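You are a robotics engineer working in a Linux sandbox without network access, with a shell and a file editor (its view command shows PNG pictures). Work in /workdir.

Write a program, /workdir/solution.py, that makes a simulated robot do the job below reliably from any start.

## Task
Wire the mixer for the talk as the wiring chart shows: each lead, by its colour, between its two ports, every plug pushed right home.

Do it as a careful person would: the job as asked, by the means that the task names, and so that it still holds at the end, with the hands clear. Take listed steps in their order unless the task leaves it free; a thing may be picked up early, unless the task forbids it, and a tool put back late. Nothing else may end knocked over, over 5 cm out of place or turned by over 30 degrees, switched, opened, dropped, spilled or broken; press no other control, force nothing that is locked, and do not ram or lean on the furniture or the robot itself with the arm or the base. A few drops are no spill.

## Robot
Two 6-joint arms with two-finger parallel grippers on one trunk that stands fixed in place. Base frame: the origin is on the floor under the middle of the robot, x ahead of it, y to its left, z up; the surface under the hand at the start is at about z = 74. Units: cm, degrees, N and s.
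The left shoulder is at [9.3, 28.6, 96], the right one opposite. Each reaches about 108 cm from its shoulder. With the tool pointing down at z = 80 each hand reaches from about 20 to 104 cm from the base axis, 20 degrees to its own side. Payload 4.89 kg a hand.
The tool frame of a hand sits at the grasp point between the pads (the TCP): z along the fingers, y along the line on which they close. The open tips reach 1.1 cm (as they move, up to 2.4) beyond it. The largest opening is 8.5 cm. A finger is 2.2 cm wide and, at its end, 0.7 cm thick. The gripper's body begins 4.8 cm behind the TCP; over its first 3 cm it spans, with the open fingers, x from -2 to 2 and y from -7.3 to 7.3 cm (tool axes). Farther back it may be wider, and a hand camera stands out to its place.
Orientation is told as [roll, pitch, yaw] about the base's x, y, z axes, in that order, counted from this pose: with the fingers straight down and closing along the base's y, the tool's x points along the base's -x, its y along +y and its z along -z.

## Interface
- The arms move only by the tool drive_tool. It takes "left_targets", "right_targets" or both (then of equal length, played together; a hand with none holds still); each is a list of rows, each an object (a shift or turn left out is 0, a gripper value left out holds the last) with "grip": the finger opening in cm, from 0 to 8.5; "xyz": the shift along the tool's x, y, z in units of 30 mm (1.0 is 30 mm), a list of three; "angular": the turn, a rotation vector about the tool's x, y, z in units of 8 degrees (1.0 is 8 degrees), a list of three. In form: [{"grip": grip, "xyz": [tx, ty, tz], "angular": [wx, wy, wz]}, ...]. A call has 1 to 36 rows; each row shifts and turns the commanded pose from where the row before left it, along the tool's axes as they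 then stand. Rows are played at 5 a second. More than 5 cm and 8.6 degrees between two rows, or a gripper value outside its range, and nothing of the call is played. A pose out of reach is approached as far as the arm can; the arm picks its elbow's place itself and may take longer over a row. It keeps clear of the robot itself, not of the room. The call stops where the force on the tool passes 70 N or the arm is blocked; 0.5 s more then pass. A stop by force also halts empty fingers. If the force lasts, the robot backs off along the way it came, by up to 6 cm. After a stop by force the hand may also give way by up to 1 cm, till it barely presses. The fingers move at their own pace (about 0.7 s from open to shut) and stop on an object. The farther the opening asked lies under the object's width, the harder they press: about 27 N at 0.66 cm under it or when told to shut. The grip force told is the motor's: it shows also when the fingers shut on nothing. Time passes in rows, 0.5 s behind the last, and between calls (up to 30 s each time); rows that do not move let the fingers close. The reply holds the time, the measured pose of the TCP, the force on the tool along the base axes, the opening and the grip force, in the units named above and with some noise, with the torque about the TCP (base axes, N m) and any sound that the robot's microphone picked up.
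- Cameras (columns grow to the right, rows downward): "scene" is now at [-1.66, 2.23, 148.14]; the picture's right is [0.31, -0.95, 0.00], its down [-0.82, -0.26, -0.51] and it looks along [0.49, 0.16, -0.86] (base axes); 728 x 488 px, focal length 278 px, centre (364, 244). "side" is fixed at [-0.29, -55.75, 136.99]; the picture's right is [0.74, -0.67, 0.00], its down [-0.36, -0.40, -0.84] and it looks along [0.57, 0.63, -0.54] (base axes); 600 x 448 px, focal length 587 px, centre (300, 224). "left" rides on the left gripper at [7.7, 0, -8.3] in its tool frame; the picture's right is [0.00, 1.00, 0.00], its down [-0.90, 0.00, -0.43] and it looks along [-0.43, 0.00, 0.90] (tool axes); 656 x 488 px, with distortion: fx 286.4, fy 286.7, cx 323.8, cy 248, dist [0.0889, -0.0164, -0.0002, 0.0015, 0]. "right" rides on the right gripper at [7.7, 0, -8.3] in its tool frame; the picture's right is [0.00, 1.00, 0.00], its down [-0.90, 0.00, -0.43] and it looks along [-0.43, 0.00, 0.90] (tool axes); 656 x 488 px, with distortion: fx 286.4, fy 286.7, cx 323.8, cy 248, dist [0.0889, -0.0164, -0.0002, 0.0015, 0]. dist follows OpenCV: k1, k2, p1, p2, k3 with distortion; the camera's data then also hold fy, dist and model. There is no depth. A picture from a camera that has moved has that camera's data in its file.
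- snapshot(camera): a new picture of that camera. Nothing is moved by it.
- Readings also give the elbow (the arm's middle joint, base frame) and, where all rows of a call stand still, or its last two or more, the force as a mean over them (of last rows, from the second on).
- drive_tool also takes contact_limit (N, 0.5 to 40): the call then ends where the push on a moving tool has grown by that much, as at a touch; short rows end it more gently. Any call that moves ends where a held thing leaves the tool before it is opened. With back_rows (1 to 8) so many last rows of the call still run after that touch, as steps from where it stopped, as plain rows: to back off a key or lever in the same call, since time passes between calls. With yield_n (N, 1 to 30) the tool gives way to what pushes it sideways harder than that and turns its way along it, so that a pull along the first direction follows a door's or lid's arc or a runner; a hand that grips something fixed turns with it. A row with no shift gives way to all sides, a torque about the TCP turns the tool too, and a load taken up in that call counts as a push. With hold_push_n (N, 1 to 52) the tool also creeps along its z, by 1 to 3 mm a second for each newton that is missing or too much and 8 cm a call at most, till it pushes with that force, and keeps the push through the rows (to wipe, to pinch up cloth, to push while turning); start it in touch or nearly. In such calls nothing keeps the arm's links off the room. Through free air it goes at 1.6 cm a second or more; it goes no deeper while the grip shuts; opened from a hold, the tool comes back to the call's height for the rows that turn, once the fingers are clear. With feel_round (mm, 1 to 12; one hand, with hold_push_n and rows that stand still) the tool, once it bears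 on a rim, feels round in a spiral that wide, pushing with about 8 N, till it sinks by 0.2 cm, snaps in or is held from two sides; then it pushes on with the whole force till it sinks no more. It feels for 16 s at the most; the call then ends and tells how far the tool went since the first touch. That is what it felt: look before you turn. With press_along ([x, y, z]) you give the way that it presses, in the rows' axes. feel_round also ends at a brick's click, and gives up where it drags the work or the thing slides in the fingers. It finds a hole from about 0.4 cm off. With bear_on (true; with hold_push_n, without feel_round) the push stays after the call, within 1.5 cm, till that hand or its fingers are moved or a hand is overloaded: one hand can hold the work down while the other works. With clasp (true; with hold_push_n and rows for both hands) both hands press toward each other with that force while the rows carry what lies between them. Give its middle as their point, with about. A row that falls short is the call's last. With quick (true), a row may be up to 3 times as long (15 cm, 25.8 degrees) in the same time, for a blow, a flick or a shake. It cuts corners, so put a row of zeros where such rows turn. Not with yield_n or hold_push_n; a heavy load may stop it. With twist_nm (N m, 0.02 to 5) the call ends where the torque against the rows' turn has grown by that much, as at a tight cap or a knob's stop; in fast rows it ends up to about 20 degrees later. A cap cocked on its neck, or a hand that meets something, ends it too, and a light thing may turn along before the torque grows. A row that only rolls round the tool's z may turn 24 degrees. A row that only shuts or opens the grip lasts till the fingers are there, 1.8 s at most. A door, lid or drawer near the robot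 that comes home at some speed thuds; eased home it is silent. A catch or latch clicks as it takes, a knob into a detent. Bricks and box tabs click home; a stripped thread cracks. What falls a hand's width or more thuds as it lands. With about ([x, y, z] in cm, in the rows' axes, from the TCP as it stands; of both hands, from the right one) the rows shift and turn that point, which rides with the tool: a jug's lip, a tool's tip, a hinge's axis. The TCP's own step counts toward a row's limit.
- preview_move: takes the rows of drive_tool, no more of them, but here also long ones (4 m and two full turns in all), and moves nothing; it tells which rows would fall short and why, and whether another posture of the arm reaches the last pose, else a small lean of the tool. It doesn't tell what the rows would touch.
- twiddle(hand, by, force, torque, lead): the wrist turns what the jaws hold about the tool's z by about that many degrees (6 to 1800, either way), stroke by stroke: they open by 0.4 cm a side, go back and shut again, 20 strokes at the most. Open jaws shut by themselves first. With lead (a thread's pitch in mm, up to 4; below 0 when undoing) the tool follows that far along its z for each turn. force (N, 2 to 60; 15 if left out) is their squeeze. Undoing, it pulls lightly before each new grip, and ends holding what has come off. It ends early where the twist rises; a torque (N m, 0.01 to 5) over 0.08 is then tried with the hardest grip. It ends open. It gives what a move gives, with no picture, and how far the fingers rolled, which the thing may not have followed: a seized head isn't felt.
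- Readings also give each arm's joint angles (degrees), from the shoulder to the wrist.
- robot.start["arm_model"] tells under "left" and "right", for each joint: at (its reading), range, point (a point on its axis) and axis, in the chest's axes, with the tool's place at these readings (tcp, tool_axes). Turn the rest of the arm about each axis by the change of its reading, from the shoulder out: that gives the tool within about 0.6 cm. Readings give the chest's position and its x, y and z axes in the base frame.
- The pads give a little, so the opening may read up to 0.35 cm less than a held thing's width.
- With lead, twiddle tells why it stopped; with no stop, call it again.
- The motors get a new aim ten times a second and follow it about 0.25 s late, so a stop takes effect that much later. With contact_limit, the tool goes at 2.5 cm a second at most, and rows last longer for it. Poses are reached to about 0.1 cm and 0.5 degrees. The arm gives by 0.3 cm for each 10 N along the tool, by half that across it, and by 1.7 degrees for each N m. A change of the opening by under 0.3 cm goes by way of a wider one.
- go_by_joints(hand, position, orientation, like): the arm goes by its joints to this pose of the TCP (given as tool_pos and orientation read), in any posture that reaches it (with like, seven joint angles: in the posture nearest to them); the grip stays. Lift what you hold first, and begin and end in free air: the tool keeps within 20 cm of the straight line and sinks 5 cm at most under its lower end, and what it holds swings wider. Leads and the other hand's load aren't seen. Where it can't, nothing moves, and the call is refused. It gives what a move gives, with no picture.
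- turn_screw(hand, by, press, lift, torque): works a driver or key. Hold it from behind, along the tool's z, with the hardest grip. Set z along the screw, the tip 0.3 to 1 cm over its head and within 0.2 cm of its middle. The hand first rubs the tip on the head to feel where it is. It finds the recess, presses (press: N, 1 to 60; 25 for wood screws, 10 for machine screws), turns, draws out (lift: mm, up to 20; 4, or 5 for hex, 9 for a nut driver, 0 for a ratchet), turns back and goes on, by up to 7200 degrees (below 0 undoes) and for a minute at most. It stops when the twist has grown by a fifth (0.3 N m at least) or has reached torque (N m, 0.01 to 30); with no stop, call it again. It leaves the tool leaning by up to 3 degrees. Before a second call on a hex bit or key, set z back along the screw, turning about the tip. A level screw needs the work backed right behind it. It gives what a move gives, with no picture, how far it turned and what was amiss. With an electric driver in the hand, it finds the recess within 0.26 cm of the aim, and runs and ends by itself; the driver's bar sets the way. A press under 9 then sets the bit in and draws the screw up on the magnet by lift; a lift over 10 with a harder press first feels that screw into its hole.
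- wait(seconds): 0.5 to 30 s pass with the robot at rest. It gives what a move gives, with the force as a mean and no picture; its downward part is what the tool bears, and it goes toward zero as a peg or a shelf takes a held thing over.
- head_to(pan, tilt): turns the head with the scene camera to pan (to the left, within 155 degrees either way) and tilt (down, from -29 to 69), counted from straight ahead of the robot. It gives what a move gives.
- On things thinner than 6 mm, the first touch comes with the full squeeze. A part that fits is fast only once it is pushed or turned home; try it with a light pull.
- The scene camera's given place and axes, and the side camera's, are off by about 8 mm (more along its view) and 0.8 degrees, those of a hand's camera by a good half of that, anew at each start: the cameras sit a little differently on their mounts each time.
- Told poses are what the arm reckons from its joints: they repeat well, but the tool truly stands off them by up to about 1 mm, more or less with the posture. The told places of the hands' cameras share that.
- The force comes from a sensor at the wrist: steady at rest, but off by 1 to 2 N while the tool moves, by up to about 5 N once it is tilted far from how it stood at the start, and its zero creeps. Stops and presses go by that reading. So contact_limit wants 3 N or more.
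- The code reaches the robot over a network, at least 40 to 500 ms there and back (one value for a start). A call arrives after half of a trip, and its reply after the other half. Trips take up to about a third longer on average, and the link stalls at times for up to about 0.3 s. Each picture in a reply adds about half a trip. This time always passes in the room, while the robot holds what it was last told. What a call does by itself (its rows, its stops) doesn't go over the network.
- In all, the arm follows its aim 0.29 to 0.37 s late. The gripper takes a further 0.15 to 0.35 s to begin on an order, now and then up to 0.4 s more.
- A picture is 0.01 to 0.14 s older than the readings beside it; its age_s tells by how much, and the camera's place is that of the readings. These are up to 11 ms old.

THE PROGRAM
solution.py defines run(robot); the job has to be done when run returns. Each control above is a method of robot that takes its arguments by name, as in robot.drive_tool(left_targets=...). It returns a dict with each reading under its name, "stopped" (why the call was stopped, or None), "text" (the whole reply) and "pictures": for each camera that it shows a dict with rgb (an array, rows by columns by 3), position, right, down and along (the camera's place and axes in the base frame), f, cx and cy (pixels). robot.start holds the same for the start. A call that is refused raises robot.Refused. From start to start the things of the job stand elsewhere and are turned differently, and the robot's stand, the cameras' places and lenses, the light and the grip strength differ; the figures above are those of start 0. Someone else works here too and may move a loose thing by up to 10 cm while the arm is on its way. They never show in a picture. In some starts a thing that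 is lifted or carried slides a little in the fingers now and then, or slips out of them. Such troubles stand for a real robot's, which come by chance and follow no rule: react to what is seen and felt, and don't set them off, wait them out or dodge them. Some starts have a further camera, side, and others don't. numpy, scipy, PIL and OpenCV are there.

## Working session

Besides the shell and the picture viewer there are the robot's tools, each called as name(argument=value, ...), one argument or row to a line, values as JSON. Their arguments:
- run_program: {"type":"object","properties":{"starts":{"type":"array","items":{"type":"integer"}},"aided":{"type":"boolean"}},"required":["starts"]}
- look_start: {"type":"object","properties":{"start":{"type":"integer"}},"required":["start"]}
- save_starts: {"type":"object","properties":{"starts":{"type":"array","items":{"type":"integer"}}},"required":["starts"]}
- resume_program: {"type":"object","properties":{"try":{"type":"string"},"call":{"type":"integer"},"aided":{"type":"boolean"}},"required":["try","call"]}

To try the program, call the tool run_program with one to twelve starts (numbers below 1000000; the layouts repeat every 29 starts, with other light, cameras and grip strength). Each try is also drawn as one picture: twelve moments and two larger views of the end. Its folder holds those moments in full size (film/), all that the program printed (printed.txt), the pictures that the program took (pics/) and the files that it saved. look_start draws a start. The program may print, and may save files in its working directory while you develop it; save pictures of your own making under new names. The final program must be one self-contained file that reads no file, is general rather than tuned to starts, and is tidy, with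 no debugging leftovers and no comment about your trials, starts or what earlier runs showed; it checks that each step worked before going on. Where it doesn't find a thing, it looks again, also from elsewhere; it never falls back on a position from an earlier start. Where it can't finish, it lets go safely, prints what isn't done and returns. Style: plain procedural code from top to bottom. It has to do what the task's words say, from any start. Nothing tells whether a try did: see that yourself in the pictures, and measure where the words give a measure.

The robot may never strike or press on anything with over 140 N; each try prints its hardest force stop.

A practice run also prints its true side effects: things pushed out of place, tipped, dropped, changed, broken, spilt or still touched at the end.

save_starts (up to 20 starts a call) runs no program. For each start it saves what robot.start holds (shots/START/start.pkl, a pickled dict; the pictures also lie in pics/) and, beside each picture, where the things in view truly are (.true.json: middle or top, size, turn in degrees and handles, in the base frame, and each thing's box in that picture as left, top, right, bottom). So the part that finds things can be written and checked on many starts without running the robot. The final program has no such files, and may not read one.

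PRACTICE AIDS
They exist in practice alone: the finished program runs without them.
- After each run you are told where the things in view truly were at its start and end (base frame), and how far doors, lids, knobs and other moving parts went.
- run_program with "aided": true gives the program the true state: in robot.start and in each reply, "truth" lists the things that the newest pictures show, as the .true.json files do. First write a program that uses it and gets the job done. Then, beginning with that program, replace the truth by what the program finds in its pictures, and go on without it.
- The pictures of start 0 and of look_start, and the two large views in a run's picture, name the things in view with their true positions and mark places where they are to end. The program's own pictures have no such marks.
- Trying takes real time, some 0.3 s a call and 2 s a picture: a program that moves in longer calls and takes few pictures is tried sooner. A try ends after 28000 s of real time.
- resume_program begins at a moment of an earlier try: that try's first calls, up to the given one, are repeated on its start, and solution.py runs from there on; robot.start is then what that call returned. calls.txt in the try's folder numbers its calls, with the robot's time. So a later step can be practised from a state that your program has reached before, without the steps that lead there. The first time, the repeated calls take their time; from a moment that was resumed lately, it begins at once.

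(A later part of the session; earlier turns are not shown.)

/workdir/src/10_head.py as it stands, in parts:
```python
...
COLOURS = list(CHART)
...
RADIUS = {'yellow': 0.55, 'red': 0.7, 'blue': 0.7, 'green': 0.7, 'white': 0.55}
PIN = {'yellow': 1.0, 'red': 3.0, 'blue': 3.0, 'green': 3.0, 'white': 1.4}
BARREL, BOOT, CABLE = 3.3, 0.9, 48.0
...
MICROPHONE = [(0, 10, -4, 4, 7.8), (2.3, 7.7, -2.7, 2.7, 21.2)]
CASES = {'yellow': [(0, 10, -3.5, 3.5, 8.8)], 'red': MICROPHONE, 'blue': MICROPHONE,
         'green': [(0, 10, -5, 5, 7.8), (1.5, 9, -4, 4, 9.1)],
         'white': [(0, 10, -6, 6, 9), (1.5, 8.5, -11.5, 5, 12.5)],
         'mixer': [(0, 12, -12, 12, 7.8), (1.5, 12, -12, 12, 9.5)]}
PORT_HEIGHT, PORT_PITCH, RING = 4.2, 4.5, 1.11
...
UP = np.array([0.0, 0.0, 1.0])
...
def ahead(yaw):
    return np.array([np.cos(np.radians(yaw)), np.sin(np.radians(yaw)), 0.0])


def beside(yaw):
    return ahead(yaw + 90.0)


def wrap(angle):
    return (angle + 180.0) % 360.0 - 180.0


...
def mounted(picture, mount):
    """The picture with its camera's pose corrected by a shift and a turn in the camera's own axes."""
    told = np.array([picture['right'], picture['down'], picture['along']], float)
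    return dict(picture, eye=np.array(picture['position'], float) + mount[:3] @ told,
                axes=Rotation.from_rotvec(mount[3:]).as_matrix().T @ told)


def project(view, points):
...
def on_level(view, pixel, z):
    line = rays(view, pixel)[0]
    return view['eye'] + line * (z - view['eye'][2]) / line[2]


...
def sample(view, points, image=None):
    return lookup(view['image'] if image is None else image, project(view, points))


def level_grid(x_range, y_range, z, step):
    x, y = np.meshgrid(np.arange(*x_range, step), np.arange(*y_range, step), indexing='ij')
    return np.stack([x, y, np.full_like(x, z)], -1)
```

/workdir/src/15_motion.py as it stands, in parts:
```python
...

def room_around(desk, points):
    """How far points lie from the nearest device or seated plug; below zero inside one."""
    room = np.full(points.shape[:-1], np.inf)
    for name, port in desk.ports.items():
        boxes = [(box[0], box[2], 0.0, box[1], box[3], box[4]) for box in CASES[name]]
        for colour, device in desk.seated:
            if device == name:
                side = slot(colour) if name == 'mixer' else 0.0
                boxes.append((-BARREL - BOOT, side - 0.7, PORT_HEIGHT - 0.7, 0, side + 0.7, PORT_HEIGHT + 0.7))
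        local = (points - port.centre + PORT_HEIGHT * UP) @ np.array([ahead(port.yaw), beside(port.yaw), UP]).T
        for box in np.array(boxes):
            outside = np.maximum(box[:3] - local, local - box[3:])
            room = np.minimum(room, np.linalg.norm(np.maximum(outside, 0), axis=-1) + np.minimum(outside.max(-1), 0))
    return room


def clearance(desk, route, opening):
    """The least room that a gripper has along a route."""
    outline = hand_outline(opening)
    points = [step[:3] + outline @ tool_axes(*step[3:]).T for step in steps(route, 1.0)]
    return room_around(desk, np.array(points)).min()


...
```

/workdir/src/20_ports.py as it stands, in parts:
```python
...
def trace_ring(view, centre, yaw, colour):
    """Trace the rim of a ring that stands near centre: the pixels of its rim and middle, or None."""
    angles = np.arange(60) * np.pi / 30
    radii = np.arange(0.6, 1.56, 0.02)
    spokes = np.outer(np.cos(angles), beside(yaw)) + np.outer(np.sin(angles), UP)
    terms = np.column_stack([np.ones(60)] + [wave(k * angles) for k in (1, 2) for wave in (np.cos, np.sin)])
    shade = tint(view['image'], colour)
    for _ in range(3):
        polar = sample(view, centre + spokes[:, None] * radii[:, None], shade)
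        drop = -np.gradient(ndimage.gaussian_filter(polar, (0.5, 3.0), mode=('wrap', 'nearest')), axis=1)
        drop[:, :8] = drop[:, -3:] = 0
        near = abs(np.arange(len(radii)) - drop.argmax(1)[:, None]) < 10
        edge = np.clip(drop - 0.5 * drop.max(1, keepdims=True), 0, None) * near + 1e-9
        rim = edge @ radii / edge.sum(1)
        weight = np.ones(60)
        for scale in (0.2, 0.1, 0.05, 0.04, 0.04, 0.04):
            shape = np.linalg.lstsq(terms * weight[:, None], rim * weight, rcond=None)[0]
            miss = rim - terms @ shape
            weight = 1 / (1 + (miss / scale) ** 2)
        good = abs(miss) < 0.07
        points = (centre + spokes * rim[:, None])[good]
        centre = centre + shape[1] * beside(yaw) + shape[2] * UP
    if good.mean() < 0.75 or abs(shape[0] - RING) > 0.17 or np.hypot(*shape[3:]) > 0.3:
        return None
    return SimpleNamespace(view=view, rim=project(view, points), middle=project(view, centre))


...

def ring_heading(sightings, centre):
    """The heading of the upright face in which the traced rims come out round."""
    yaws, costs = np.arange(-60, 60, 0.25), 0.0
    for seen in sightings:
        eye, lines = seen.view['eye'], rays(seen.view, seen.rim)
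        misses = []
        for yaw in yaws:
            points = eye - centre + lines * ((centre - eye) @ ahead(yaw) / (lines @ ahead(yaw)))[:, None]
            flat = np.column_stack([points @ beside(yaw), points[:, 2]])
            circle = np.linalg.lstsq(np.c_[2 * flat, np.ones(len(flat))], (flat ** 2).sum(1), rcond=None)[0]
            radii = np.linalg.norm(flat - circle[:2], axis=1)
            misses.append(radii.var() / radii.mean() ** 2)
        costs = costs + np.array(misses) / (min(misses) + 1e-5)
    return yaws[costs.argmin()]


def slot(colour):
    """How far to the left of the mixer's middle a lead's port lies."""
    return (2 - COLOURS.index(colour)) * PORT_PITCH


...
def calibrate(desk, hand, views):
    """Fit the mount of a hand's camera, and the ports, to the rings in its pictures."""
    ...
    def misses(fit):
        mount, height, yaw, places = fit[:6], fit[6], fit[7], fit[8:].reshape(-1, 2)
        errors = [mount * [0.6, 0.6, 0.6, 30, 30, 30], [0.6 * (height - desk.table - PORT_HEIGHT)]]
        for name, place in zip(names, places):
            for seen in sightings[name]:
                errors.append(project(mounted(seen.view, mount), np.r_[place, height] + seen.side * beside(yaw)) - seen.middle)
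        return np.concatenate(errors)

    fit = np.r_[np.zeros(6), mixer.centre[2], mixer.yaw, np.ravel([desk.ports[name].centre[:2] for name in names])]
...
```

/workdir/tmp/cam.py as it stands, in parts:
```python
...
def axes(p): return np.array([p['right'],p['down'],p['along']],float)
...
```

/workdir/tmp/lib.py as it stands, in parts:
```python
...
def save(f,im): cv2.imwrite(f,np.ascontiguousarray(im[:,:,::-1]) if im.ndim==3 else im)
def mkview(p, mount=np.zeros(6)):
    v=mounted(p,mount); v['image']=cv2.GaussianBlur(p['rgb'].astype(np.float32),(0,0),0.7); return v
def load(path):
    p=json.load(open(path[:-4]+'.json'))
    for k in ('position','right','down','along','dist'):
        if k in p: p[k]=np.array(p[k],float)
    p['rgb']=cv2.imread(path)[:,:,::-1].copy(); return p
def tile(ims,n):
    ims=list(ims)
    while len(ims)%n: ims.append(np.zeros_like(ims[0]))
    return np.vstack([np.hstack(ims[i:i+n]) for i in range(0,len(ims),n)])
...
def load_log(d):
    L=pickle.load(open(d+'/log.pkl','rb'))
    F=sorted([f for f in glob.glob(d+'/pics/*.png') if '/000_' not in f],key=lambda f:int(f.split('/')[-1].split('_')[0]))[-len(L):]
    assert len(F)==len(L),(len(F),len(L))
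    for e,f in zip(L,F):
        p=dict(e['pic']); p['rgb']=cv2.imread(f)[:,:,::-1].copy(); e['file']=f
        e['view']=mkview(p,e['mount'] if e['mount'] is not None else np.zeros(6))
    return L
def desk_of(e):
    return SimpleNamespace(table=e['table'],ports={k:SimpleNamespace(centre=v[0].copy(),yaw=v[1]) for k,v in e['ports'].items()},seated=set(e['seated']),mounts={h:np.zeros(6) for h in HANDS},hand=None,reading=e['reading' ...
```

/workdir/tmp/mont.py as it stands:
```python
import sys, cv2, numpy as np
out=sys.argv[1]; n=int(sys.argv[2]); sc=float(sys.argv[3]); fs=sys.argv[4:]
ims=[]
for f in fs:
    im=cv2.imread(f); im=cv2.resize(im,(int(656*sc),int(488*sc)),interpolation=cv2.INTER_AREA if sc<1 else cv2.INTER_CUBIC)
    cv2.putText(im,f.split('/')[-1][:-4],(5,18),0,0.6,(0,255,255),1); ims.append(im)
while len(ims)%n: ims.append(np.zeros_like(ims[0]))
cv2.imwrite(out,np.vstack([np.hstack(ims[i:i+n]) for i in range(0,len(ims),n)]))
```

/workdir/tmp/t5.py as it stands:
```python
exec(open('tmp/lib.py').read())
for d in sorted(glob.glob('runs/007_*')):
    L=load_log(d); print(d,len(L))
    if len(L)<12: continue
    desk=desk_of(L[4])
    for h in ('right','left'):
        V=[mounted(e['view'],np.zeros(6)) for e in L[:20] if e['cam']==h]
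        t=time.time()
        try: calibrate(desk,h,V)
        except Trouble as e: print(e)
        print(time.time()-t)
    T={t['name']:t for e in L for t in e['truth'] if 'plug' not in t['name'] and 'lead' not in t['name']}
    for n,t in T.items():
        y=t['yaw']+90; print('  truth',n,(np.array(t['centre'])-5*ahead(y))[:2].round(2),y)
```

View /workdir/tmp/a.png

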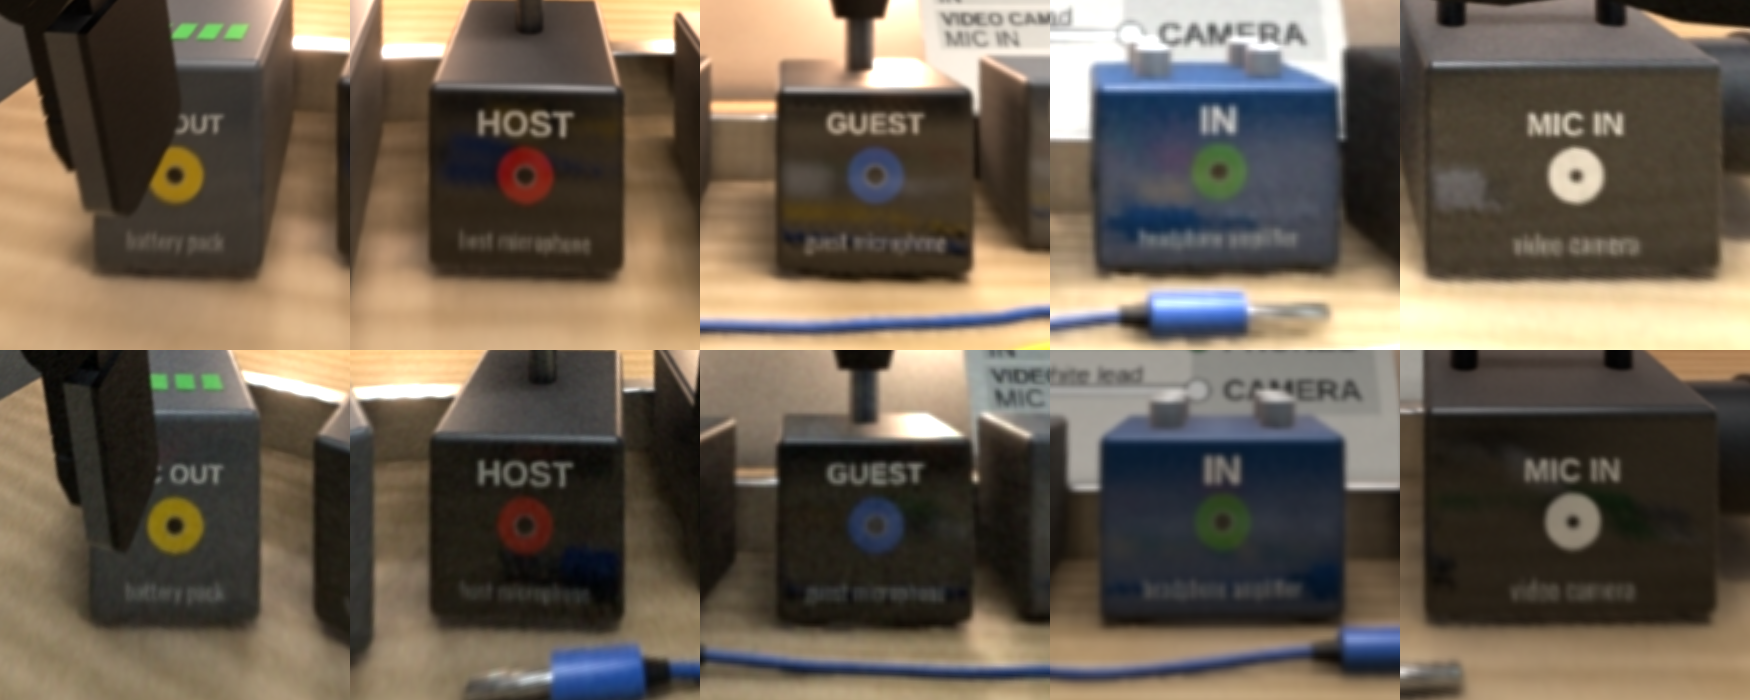

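```bash
cd /workdir && python3 - <<'E'
s=open('src/20_ports.py').read()
a=s.index('def ring_heading'); b=s.index('def slot')
s=s[:a]+'''def face_heading(views, centre, device):
    """The heading of a device's face, from the edge where it meets the lighter table."""
    yaws, scores = np.arange(-50, 50, 0.5), 0.0
    across, depth = np.meshgrid(np.linspace(-1, 1, 31) * (CASES[device][0][3] - 0.8), np.arange(-0.9, 0.9, 0.04))
    points = np.array([centre - PORT_HEIGHT * UP + across[..., None] * beside(yaw) + depth[..., None] * ahead(yaw)
                       for yaw in yaws])
    for view in views:
        light = np.log(sample(view, points, view['image'][..., 0]) + 10)
        drop = np.clip(light[:, :-4] - light[:, 4:], 0, 0.4)
        scores = scores + (drop.mean(-1) ** 2).max(-1)
    return yaws[ndimage.gaussian_filter1d(scores, 2).argmax()]


'''+s[b:]
s=s.replace('''        for seen in sightings[name]:
            seen.view = mounted(seen.view, fit[:6])
        port.yaw = fit[7] if name == 'mixer' else ring_heading(sightings[name], port.centre)
''','''        port.yaw = fit[7] if name == 'mixer' else face_heading(
            [mounted(seen.view, fit[:6]) for seen in sightings[name]], port.centre, name)
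''')
s=s.replace("the pixels of its rim and middle, or None","the pixel of its middle, or None")
s=s.replace('''        good = abs(miss) < 0.07
        points = (centre + spokes * rim[:, None])[good]
''','')
s=s.replace("if good.mean() < 0.75 or","if np.mean(abs(miss) < 0.07) < 0.75 or")
s=s.replace("SimpleNamespace(view=view, rim=project(view, points), middle","SimpleNamespace(view=view, middle")
open('src/20_ports.py','w').write(s)
s=open('src/10_head.py').read()
s=s.replace("[(0, 10, -3.5, 3.5, 8.8)]","[(0, 10, -3.5, 3.5, 8.6)]").replace("(0, 10, -6, 6, 9)","(0, 10, -6, 6, 8.6)")
open('src/10_head.py','w').write(s)
E
python3 tmp/t5.py | grep -v "^calibrate" | cut -c1-250; python3 - <<'E'
import pickle
L=pickle.load(open('/workdir/runs/007_start59/log.pkl','rb'))
print({t['name']:t.get('size') for e in L for t in e['truth']})
E
```

```text
runs/007_start59 30
{'mixer': ([58.68, -1.35], -8.7), 'yellow': ([59.14, 39.6], 8.0), 'red': ([60.32, 29.45], -2.5), 'blue': ([57.92, 17.63], -3.5), 'green': ([60.94, -21.86], 0.0), 'white': ([58.31, -35.05], 1.5)}
2.825618267059326
{'mixer': ([58.64, -1.57], -8.8), 'yellow': ([59.25, 39.54], 6.5), 'red': ([60.44, 29.36], -4.5), 'blue': ([57.93, 17.47], -3.5), 'green': ([60.86, -22.11], 0.0), 'white': ([58.31, -35.05], 1.5)}
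2.5625107288360596
  truth talk mixer [58.76 -1.42] -9.0
  truth host microphone [60.52 29.54] -5.0
  truth video camera [ 58.4  -37.89] 1.0
  truth guest microphone [58.01 17.65] -4.0
  truth headphone amplifier [ 61. -22.] 0.0
  truth battery pack [59.23 39.68] 6.0
runs/007_start60 30
{'mixer': ([61.0, 3.07], 0.0), 'yellow': ([55.59, 40.06], 20.0), 'red': ([58.66, 32.85], -6.5), 'blue': ([60.05, 21.34], 2.0), 'green': ([61.01, -16.93], 0.0), 'white': ([59.55, -31.82], -2.0)}
2.4451229572296143
{'mixer': ([60.97, 2.98], -0.0), 'yellow': ([56.26, 41.39], 29.5), 'red': ([58.66, 32.77], -6.5), 'blue': ([60.02, 21.26], 1.5), 'green': ([60.96, -17.04], 0.0), 'white': ([59.52, -31.91], -2.5)}
3.023918390274048
  truth label [ 44.8 -75. ] 0.0
  truth host microphone [58.74 32.81] -7.0
  truth talk mixer [61.  3.] 0.0
  truth video camera [ 59.5  -34.63] -2.0
  truth guest microphone [60.   21.31] 1.0
  truth headphone amplifier [ 61. -17.] 0.0
runs/007_start62 7
runs/007_start65 15
{'mixer': ([55.92, 2.94], -0.0), 'yellow': ([49.52, 43.83], 20.0), 'red': ([55.19, 32.43], -3.5), 'blue': ([55.92, 22.1], 1.0), 'green': ([53.78, -15.84], 0.5), 'white': ([53.8, -29.67], -0.5)}
2.0887818336486816
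{'mixer': ([56.02, 2.98], 0.1), 'yellow': ([49.52, 43.83], 20.0), 'red': ([55.26, 32.56], -4.0), 'blue': ([56.0, 22.18], 1.0), 'green': ([53.92, -15.86], 1.0), 'white': ([53.8, -29.67], -0.5)}
1.096588373184204
  truth label [ 39.8 -75. ] 0.0
  truth battery pack [49.74 43.85] 18.0
  truth talk mixer [56.  3.] 0.0
  truth video camera [ 53.9 -32.5] 0.0
  truth guest microphone [56.   22.21] 1.0
  truth headphone amplifier [ 53.9  -15.89] 1.0
runs/007_start71 7
runs/007_start78 7
{'yellow lead': None, 'yellow plug': [1.1, 1.1, 5.2], 'red lead': None, 'red plug': [1.4, 1.4, 7.2], 'blue lead': None, 'blue plug': [1.4, 1.4, 7.2], 'green lead': None, 'green plug': [1.4, 1.4, 7.2], 'white lead': None, 'white plug': [1.1, 1.1, 5.6], 'talk mixer': [24.0, 10.0, 9.1], 'host microphone': [8.0, 10.0, 21.2], 'video camera': [17.5, 10.0, 12.5], 'guest microphone': [8.0, 10.0, 21.2], 'headphone amplifier': [10.0, 10.0, 9.1], 'battery pack': [7.0, 10.0, 8.8]}
```

```bash
cd /workdir && sed -i "s/'mixer': \[(0, 12, -12, 12, 7.8), (1.5, 12, -12, 12, 9.5)\]/'mixer': [(0, 10, -12, 12, 7.8), (1.5, 10, -10, 10, 9.1)]/" src/10_head.py && python3 tmp/mont.py tmp/a.png 3 1.0 $(ls runs/007_start60/pics/*.png | tail -10 | sed -n '1p;3p;4p;8p;9p;10p')
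```

```text
(no output)
```

View /workdir/tmp/a.png

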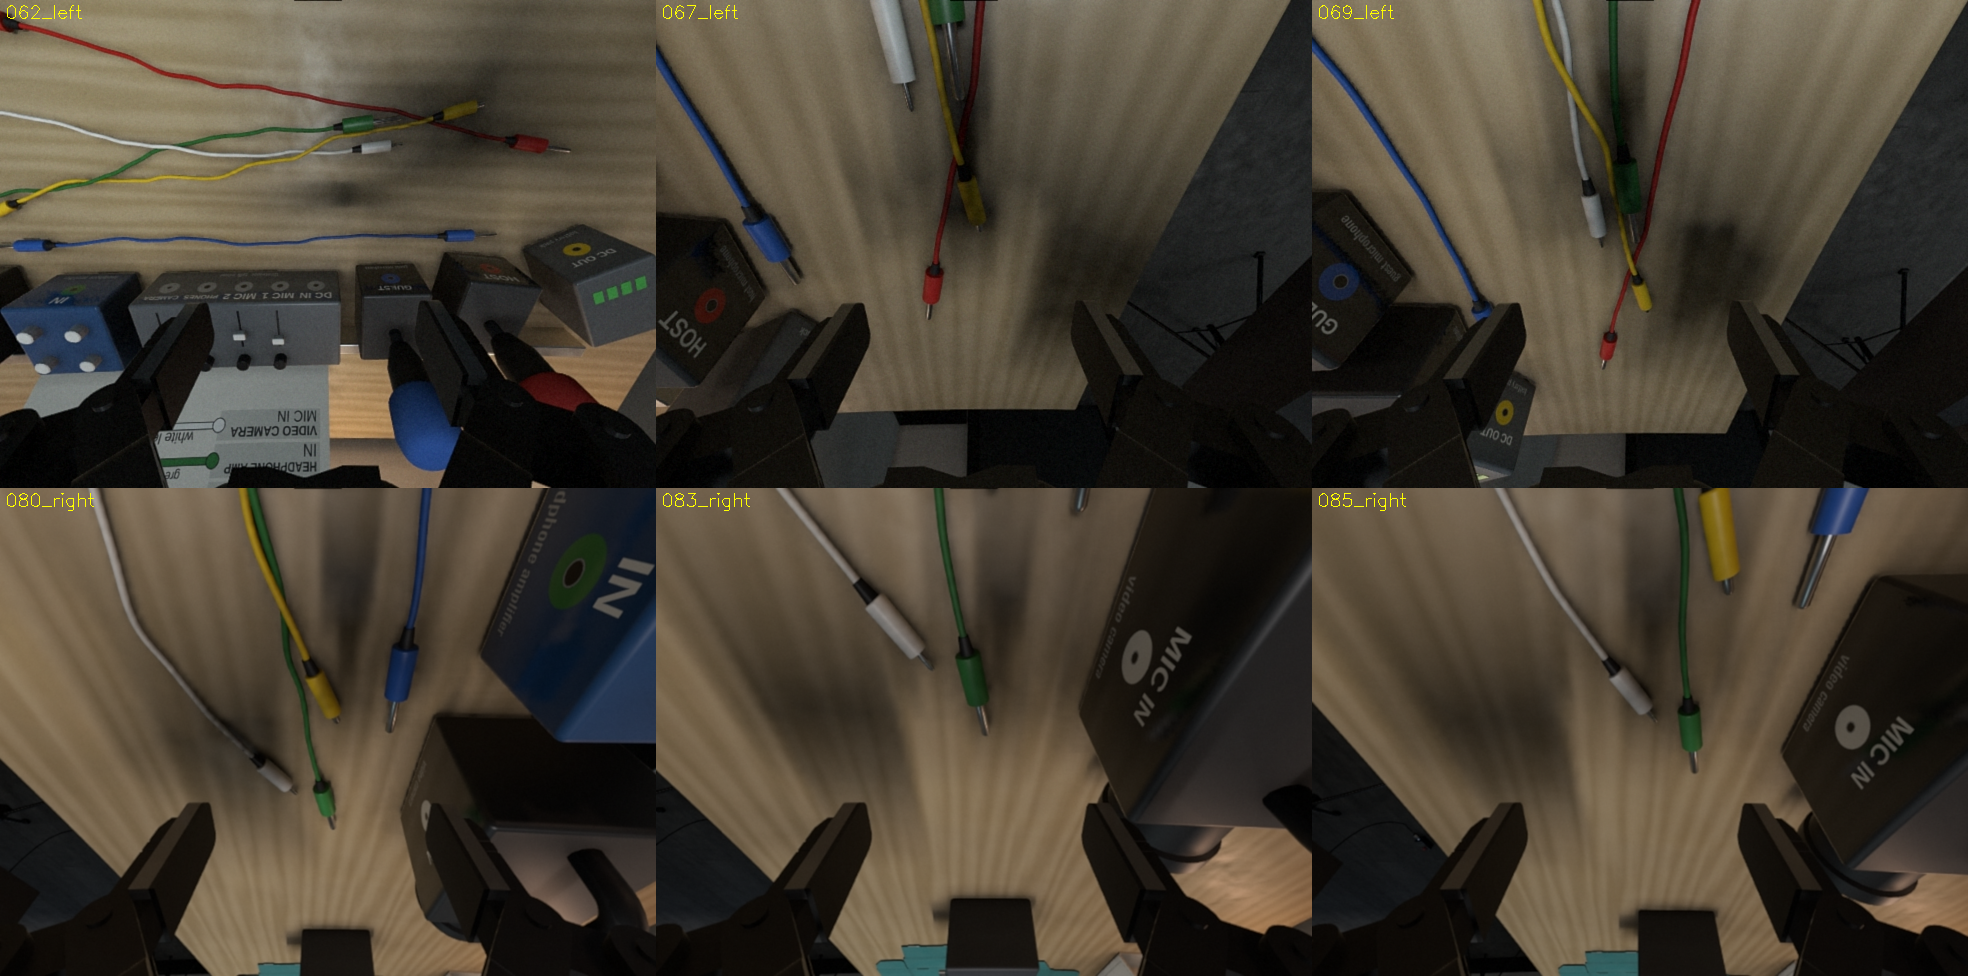

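```bash
cd /workdir && cat >> tmp/lib.py <<'E'
def true_plugs(truth):
    out=[]
    for t in truth:
        if t['name'].endswith(' plug'):
            col=t['name'].split()[0]; c=np.array(t['centre'],float)
            lead=[l for l in truth if l['name']==col+' lead']
            if not lead or 'corners' not in lead[0]: continue
            E=np.array(lead[0]['corners'],float); e=E[np.linalg.norm(E-c,axis=1).argmin()]
            d=c-e; n=np.linalg.norm(d)
            if n>4.5: continue
            d/=n; out.append(SimpleNamespace(colour=col,centre=c-d*(PIN[col]-BOOT)/2,yaw=np.degrees(np.arctan2(d[1],d[0])),dz=d[2]))
    return out
E
cat > tmp/t7.py <<'E'
exec(open('tmp/lib.py').read())
R={c:[] for c in COLOURS}; TB=[]
for d in sorted(glob.glob('runs/006_*')):
    L=pickle.load(open(d+'/log.pkl','rb'))
    for i in (2,3,4,7,8,9):
        v=mkview(L[i]['pic']); 
        for p in true_plugs(L[i]['sr']['truth']):
            uv=project(v,p.centre)
            if not(40<uv[0]<610 and 25<uv[1]<280): continue
            a,b=np.meshgrid(np.arange(-3,3,.08),np.arange(-3,3,.08))
            P=sample(v,p.centre+a[...,None]*ahead(p.yaw)+b[...,None]*beside(p.yaw))
            bg=np.median(P.reshape(-1,3),0)
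            B=cv2.blur(P,(25,7)); lg=np.log(B+4)-np.log(bg+4)
            sc=lg[...,2] if p.colour=='white' else np.std(lg,-1)
            sc=np.where((abs(a)<.8)&(abs(b)<.8),sc,-9); k=np.unravel_index(sc.argmax(),sc.shape)
            l=lg[k]; R[p.colour].append([l[0]-l[1],l[1]-l[2],l[2],l[0]]); TB.append([*bg,np.log((bg[0]+4)/(bg[1]+4)),np.log((bg[1]+4)/(bg[2]+4))])
for c in R: print(c,len(R[c]),'\n',np.percentile(R[c],[0,5,50,95,100],axis=0).T.round(2))
print(np.percentile(TB,[0,5,50,95,100],axis=0).T.round(2))
E
python3 tmp/t7.py
```

```text
yellow 50 
 [[-0.01  0.    0.03  0.05  0.07]
 [ 0.62  0.83  1.1   1.36  1.43]
 [-1.38 -1.31 -0.96 -0.63 -0.48]
 [-0.24 -0.09  0.18  0.36  0.42]]
red 57 
 [[ 0.72  0.88  1.12  1.38  1.43]
 [-0.21 -0.15 -0.05  0.05  0.06]
 [-1.56 -1.41 -1.12 -0.87 -0.56]
 [-0.34 -0.29 -0.07  0.12  0.19]]
blue 41 
 [[-0.9  -0.84 -0.65 -0.5  -0.47]
 [-0.9  -0.89 -0.75 -0.65 -0.65]
 [ 0.01  0.06  0.2   0.51  0.54]
 [-1.4  -1.35 -1.11 -0.97 -0.97]]
green 59 
 [[-0.99 -0.94 -0.75 -0.6  -0.56]
 [ 0.17  0.3   0.38  0.45  0.52]
 [-1.14 -0.93 -0.62 -0.41 -0.11]
 [-1.38 -1.23 -1.   -0.86 -0.84]]
white 56 
 [[-0.16 -0.14 -0.12 -0.07 -0.07]
 [-0.3  -0.27 -0.21 -0.12 -0.05]
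 [ 0.09  0.39  0.65  0.82  0.89]
 [-0.11  0.2   0.33  0.44  0.53]]
[[ 3.6630e+01  7.3520e+01  1.3101e+02  1.7723e+02  1.9797e+02]
 [ 2.9750e+01  6.4280e+01  1.1391e+02  1.5721e+02  1.7823e+02]
 [ 2.1150e+01  5.1090e+01  9.0170e+01  1.2936e+02  1.5282e+02]
 [-8.0000e-02  4.0000e-02  1.3000e-01  2.0000e-01  5.3000e-01]
 [ 3.0000e-02  1.2000e-01  2.3000e-01  3.7000e-01  5.4000e-01]]
```

```bash
cd /workdir && cat > src/30_plugs.py <<'E'


# ---------------------------------------------------------------- finding plugs

def ramp(value, low, high):
    return np.clip((value - low) / (high - low), 0, 1)


def open_sight(desk, view):
    """The part of a picture that is neither behind the fingers nor behind a device or a seated plug."""
    free = np.ones(view['image'].shape[:2], np.float32)
    free[int(view['cy'] + 0.16 * view['fy']):] = 0
    for port, box in solids(desk):
        corners = np.array([(a, b, c) for a in box[::3] for b in box[1::3] for c in box[2::3]])
        corners = port.centre - PORT_HEIGHT * UP + corners @ [ahead(port.yaw), beside(port.yaw), UP]
        points = np.linspace(corners[:, None], corners[None, :], 12).reshape(-1, 3)
        local = (points - view['eye']) @ view['axes'].T
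        points = points[local[:, 2] > 0.5 * np.linalg.norm(local, axis=1)]
        if len(points) > 2:
            cv2.fillConvexPoly(free, cv2.convexHull(project(view, points).astype(np.int32)), 0)
    return free


def table_map(desk, view, grid):
    """What a picture shows on a level grid just over the table: the share of each colour, and of black."""
    step = grid[1, 0, 0] - grid[0, 0, 0]
    rgb, seen = sample(view, grid), sample(view, grid, open_sight(desk, view)) > 0.99
    log = np.log(rgb + 4)
    warm, sunny = log[..., 0] - log[..., 1], log[..., 1] - log[..., 2]
    wood = seen & (rgb[..., 0] >= np.median(rgb[seen, 0])) if seen.any() else ~seen
    warm, sunny = warm - np.median(warm[wood]), sunny - np.median(sunny[wood])
    filled = np.where(seen[..., None], rgb, np.median(rgb[wood], 0)).astype(np.uint8)
    light = log - np.log(cv2.medianBlur(filled, 2 * int(2.0 / step) + 1) + 4.0)
    shares = {'yellow': ramp(sunny, 0.25, 0.6) * ramp(abs(warm), 0.4, 0.25),
              'red': ramp(warm, 0.3, 0.7),
              'blue': ramp(sunny, -0.3, -0.55) * ramp(warm, -0.2, -0.4),
              'green': ramp(warm, -0.22, -0.5) * ramp(sunny, -0.15, 0.05),
              'white': ramp(light[..., 2], 0.15, 0.4) * ramp(warm, -0.4, -0.25) * ramp(sunny, 0.05, -0.05),
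              'black': ramp(light.max(-1), -0.35, -0.8)}
    return SimpleNamespace(grid=grid, step=step, seen=seen,
                           shares={name: (share * seen).astype(np.float32) for name, share in shares.items()})


def plug_scores(table, colour, yaw):
    """For each point of a map, how well a plug fits whose barrel lies there, pointing along yaw."""
    reach = np.arange(-int(3.8 / table.step), int(3.8 / table.step) + 1) * table.step
    offsets = np.stack(np.meshgrid(reach, reach, indexing='ij'), -1)
    along, across = offsets @ ahead(yaw)[:2], abs(offsets @ beside(yaw)[:2])
    radius, end = RADIUS[colour], BARREL / 2

    def patch(back, front, width):
        inside = np.minimum(np.minimum(along - back, front - along), width - across)
        return ramp(inside, -table.step / 2, table.step / 2)

    barrel, cable, boot = patch(-end, end, radius), patch(-3.6, -2.8, 0.3), patch(-end - 0.75, -end - 0.15, 0.25)
    around = patch(-end - 0.7, end + 0.7, radius + 0.35) - barrel
    pattern = barrel / barrel.sum() - 0.8 * around / around.sum() + 0.2 * cable / cable.sum()
    return (cv2.filter2D(table.shares[colour], -1, pattern, borderType=cv2.BORDER_CONSTANT) +
            cv2.filter2D(table.shares['black'], -1, 0.2 * boot / boot.sum(), borderType=cv2.BORDER_CONSTANT))


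def find_plugs(table, colour):
    """The plugs of a colour that lie on a map, the clearest first."""
    blobs = cv2.blur(table.shares[colour], (int(1.0 / table.step),) * 2)
    plugs, margin = [], int(5.0 / table.step)
    while blobs.max() > 0.62 and len(plugs) < 8:
        row, column = np.unravel_index(blobs.argmax(), blobs.shape)
        part = np.s_[max(row - margin, 0):row + margin, max(column - margin, 0):column + margin]
        crop = SimpleNamespace(step=table.step, shares={name: table.shares[name][part] for name in (colour, 'black')})
        near = np.linalg.norm(table.grid[part] - table.grid[row, column], axis=-1) < 1.8
        yaw = 0.0
        for turns in (np.arange(-180, 180, 12.0), np.arange(-9, 10, 1.5)):
            scores = np.array([plug_scores(crop, colour, yaw + turn) * near for turn in turns])
            best = np.unravel_index(scores.argmax(), scores.shape)
            yaw += turns[best[0]]
        centre = table.grid[part][best[1:]]
        plugs.append(SimpleNamespace(colour=colour, centre=centre, yaw=wrap(yaw), score=scores.max()))
        for spot in (centre, table.grid[row, column]):
            blobs[np.linalg.norm(table.grid - spot, axis=-1) < 1.9] = 0
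    return distinct([plug for plug in plugs if plug.score > 0.7])


def distinct(plugs):
    """The plugs by falling score, without those that repeat a better one."""
    kept = []
    for plug in sorted(plugs, key=lambda plug: -plug.score):
        if all(np.linalg.norm(plug.centre - other.centre) > 1.5 for other in kept):
            kept.append(plug)
    return kept
E
python3 - <<'E'
s=open('/workdir/src/15_motion.py').read()
a=s.index('def room_around'); b=s.index('def clearance')
s=s[:a]+'''def solids(desk):
    """The devices and the seated plugs, each as a port and a box in that port's axes."""
    boxes = [(port, (back, right, 0.0, front, left, height))
             for name, port in desk.ports.items() for back, front, right, left, height in CASES[name]]
    for colour, device in desk.seated:
        side = slot(colour) if device == 'mixer' else 0.0
        boxes.append((desk.ports[device],
                      (-BARREL - BOOT, side - 0.7, PORT_HEIGHT - 0.7, 0.0, side + 0.7, PORT_HEIGHT + 0.7)))
    return boxes


def room_around(desk, points):
    """How far points lie from the nearest device or seated plug; below zero inside one."""
    room = np.full(points.shape[:-1], np.inf)
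    for port, box in solids(desk):
        local = (points - port.centre + PORT_HEIGHT * UP) @ np.transpose([ahead(port.yaw), beside(port.yaw), UP])
        outside = np.maximum(box[:3] - local, local - box[3:])
        room = np.minimum(room, np.linalg.norm(np.maximum(outside, 0), axis=-1) + np.minimum(outside.max(-1), 0))
    return room


'''+s[b:]
open('/workdir/src/15_motion.py','w').write(s)
E
cat > tmp/t8.py <<'E'
exec(open('tmp/lib.py').read())
S={c:[] for c in COLOURS}; ims=[]
def check(desk,v,truth,tag,step):
    c=on_level(v,np.array([v['cx'],150.]),74.6)
    g=level_grid((c[0]-22,c[0]+22),(c[1]-30,c[1]+30),74.6,step)
    T=table_map(desk,v,g); TP=true_plugs(truth)
    for col in COLOURS:
        F=find_plugs(T,col)
        for p in TP:
            if p.colour!=col: continue
            pts=p.centre+np.outer([-3.5,0,2.5],ahead(p.yaw)); ij=((pts-g[0,0])[:,:2]/step).astype(int)
            m=[f for f in F if np.linalg.norm(f.centre-p.centre)<1.5]
            F=[f for f in F if f not in m] if not m else [f for f in F if f is not m[0]]
            if (ij<0).any() or (ij>=g.shape[:2]).any() or not T.seen[ij[:,0],ij[:,1]].all(): continue
            if not m: print(tag,'MISS',col,p.centre.round(1)); continue
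            f=m[0]; e=f.centre-p.centre; S[col].append([f.score,e@ahead(p.yaw),e@beside(p.yaw),wrap(f.yaw-p.yaw)])
            if abs(wrap(f.yaw-p.yaw))>15: print(tag,'YAW',col,f.yaw,p.yaw)
        for f in F: print(tag,'FALSE',col,f.centre.round(1),round(f.score,2))
    return T
for d in ('runs/007_start59','runs/007_start60'):
    L=load_log(d); desk=desk_of(L[4])
    for h in ('right','left'): calibrate(desk,h,[mounted(e['view'],np.zeros(6)) for e in L[:20] if e['cam']==h])
    for i,e in enumerate(L[20:]):
        v=mounted(e['view'],desk.mounts[e['cam']]); t=time.time()
        T=check(desk,v,e['truth'],f'{d[-2:]}/{i}',0.1)
        if i in (0,2,7):
            pal=dict(yellow=(255,255,0),red=(255,0,0),blue=(0,80,255),green=(0,255,0),white=(255,255,255),black=(200,0,200))
            ims.append(np.clip(sum(T.shares[k][...,None]*np.array(c) for k,c in pal.items())+40*T.seen[...,None],0,255).astype(np.uint8)[:440,:600][::-1,::-1])
print(time.time()-t)
for c in S: print(c,len(S[c]),np.percentile(S[c],[0,50,100],axis=0).T.round(2).tolist())
save('tmp/a.png',tile(ims,3))
E
python3 tmp/t8.py | grep -v "^calib\|^{"
```

```text
59/0 FALSE yellow [ 49.6 -16.9  74.6] 0.78
59/4 FALSE red [39.6 25.4 74.6] 0.72
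59/4 MISS white [46.5 20.7 74.6]
59/8 FALSE yellow [ 49.6 -16.7  74.6] 0.88
60/3 FALSE yellow [42.6 23.2 74.6] 0.78
60/5 FALSE yellow [ 50.7 -20.4  74.6] 0.82
60/6 FALSE yellow [ 50.7 -20.1  74.6] 0.79
60/7 FALSE yellow [ 50.8 -20.3  74.6] 0.71
0.8161630630493164
yellow 14 [[1.02, 1.15, 1.24], [-0.15, 0.11, 0.27], [-0.46, -0.01, 0.14], [-4.03, 0.13, 1.75]]
red 12 [[1.03, 1.12, 1.22], [-0.25, 0.12, 0.37], [-0.28, -0.02, 0.04], [-2.09, -0.37, 1.5]]
blue 13 [[0.84, 1.08, 1.22], [-0.35, 0.16, 0.3], [0.01, 0.04, 0.12], [-3.18, -0.18, 3.0]]
green 16 [[1.02, 1.13, 1.23], [-0.28, 0.17, 0.54], [-0.03, 0.0, 0.09], [-1.13, 0.96, 3.63]]
white 14 [[0.89, 1.16, 1.24], [-0.11, 0.14, 0.54], [-0.16, 0.02, 0.14], [-1.29, 0.51, 2.3]]
```

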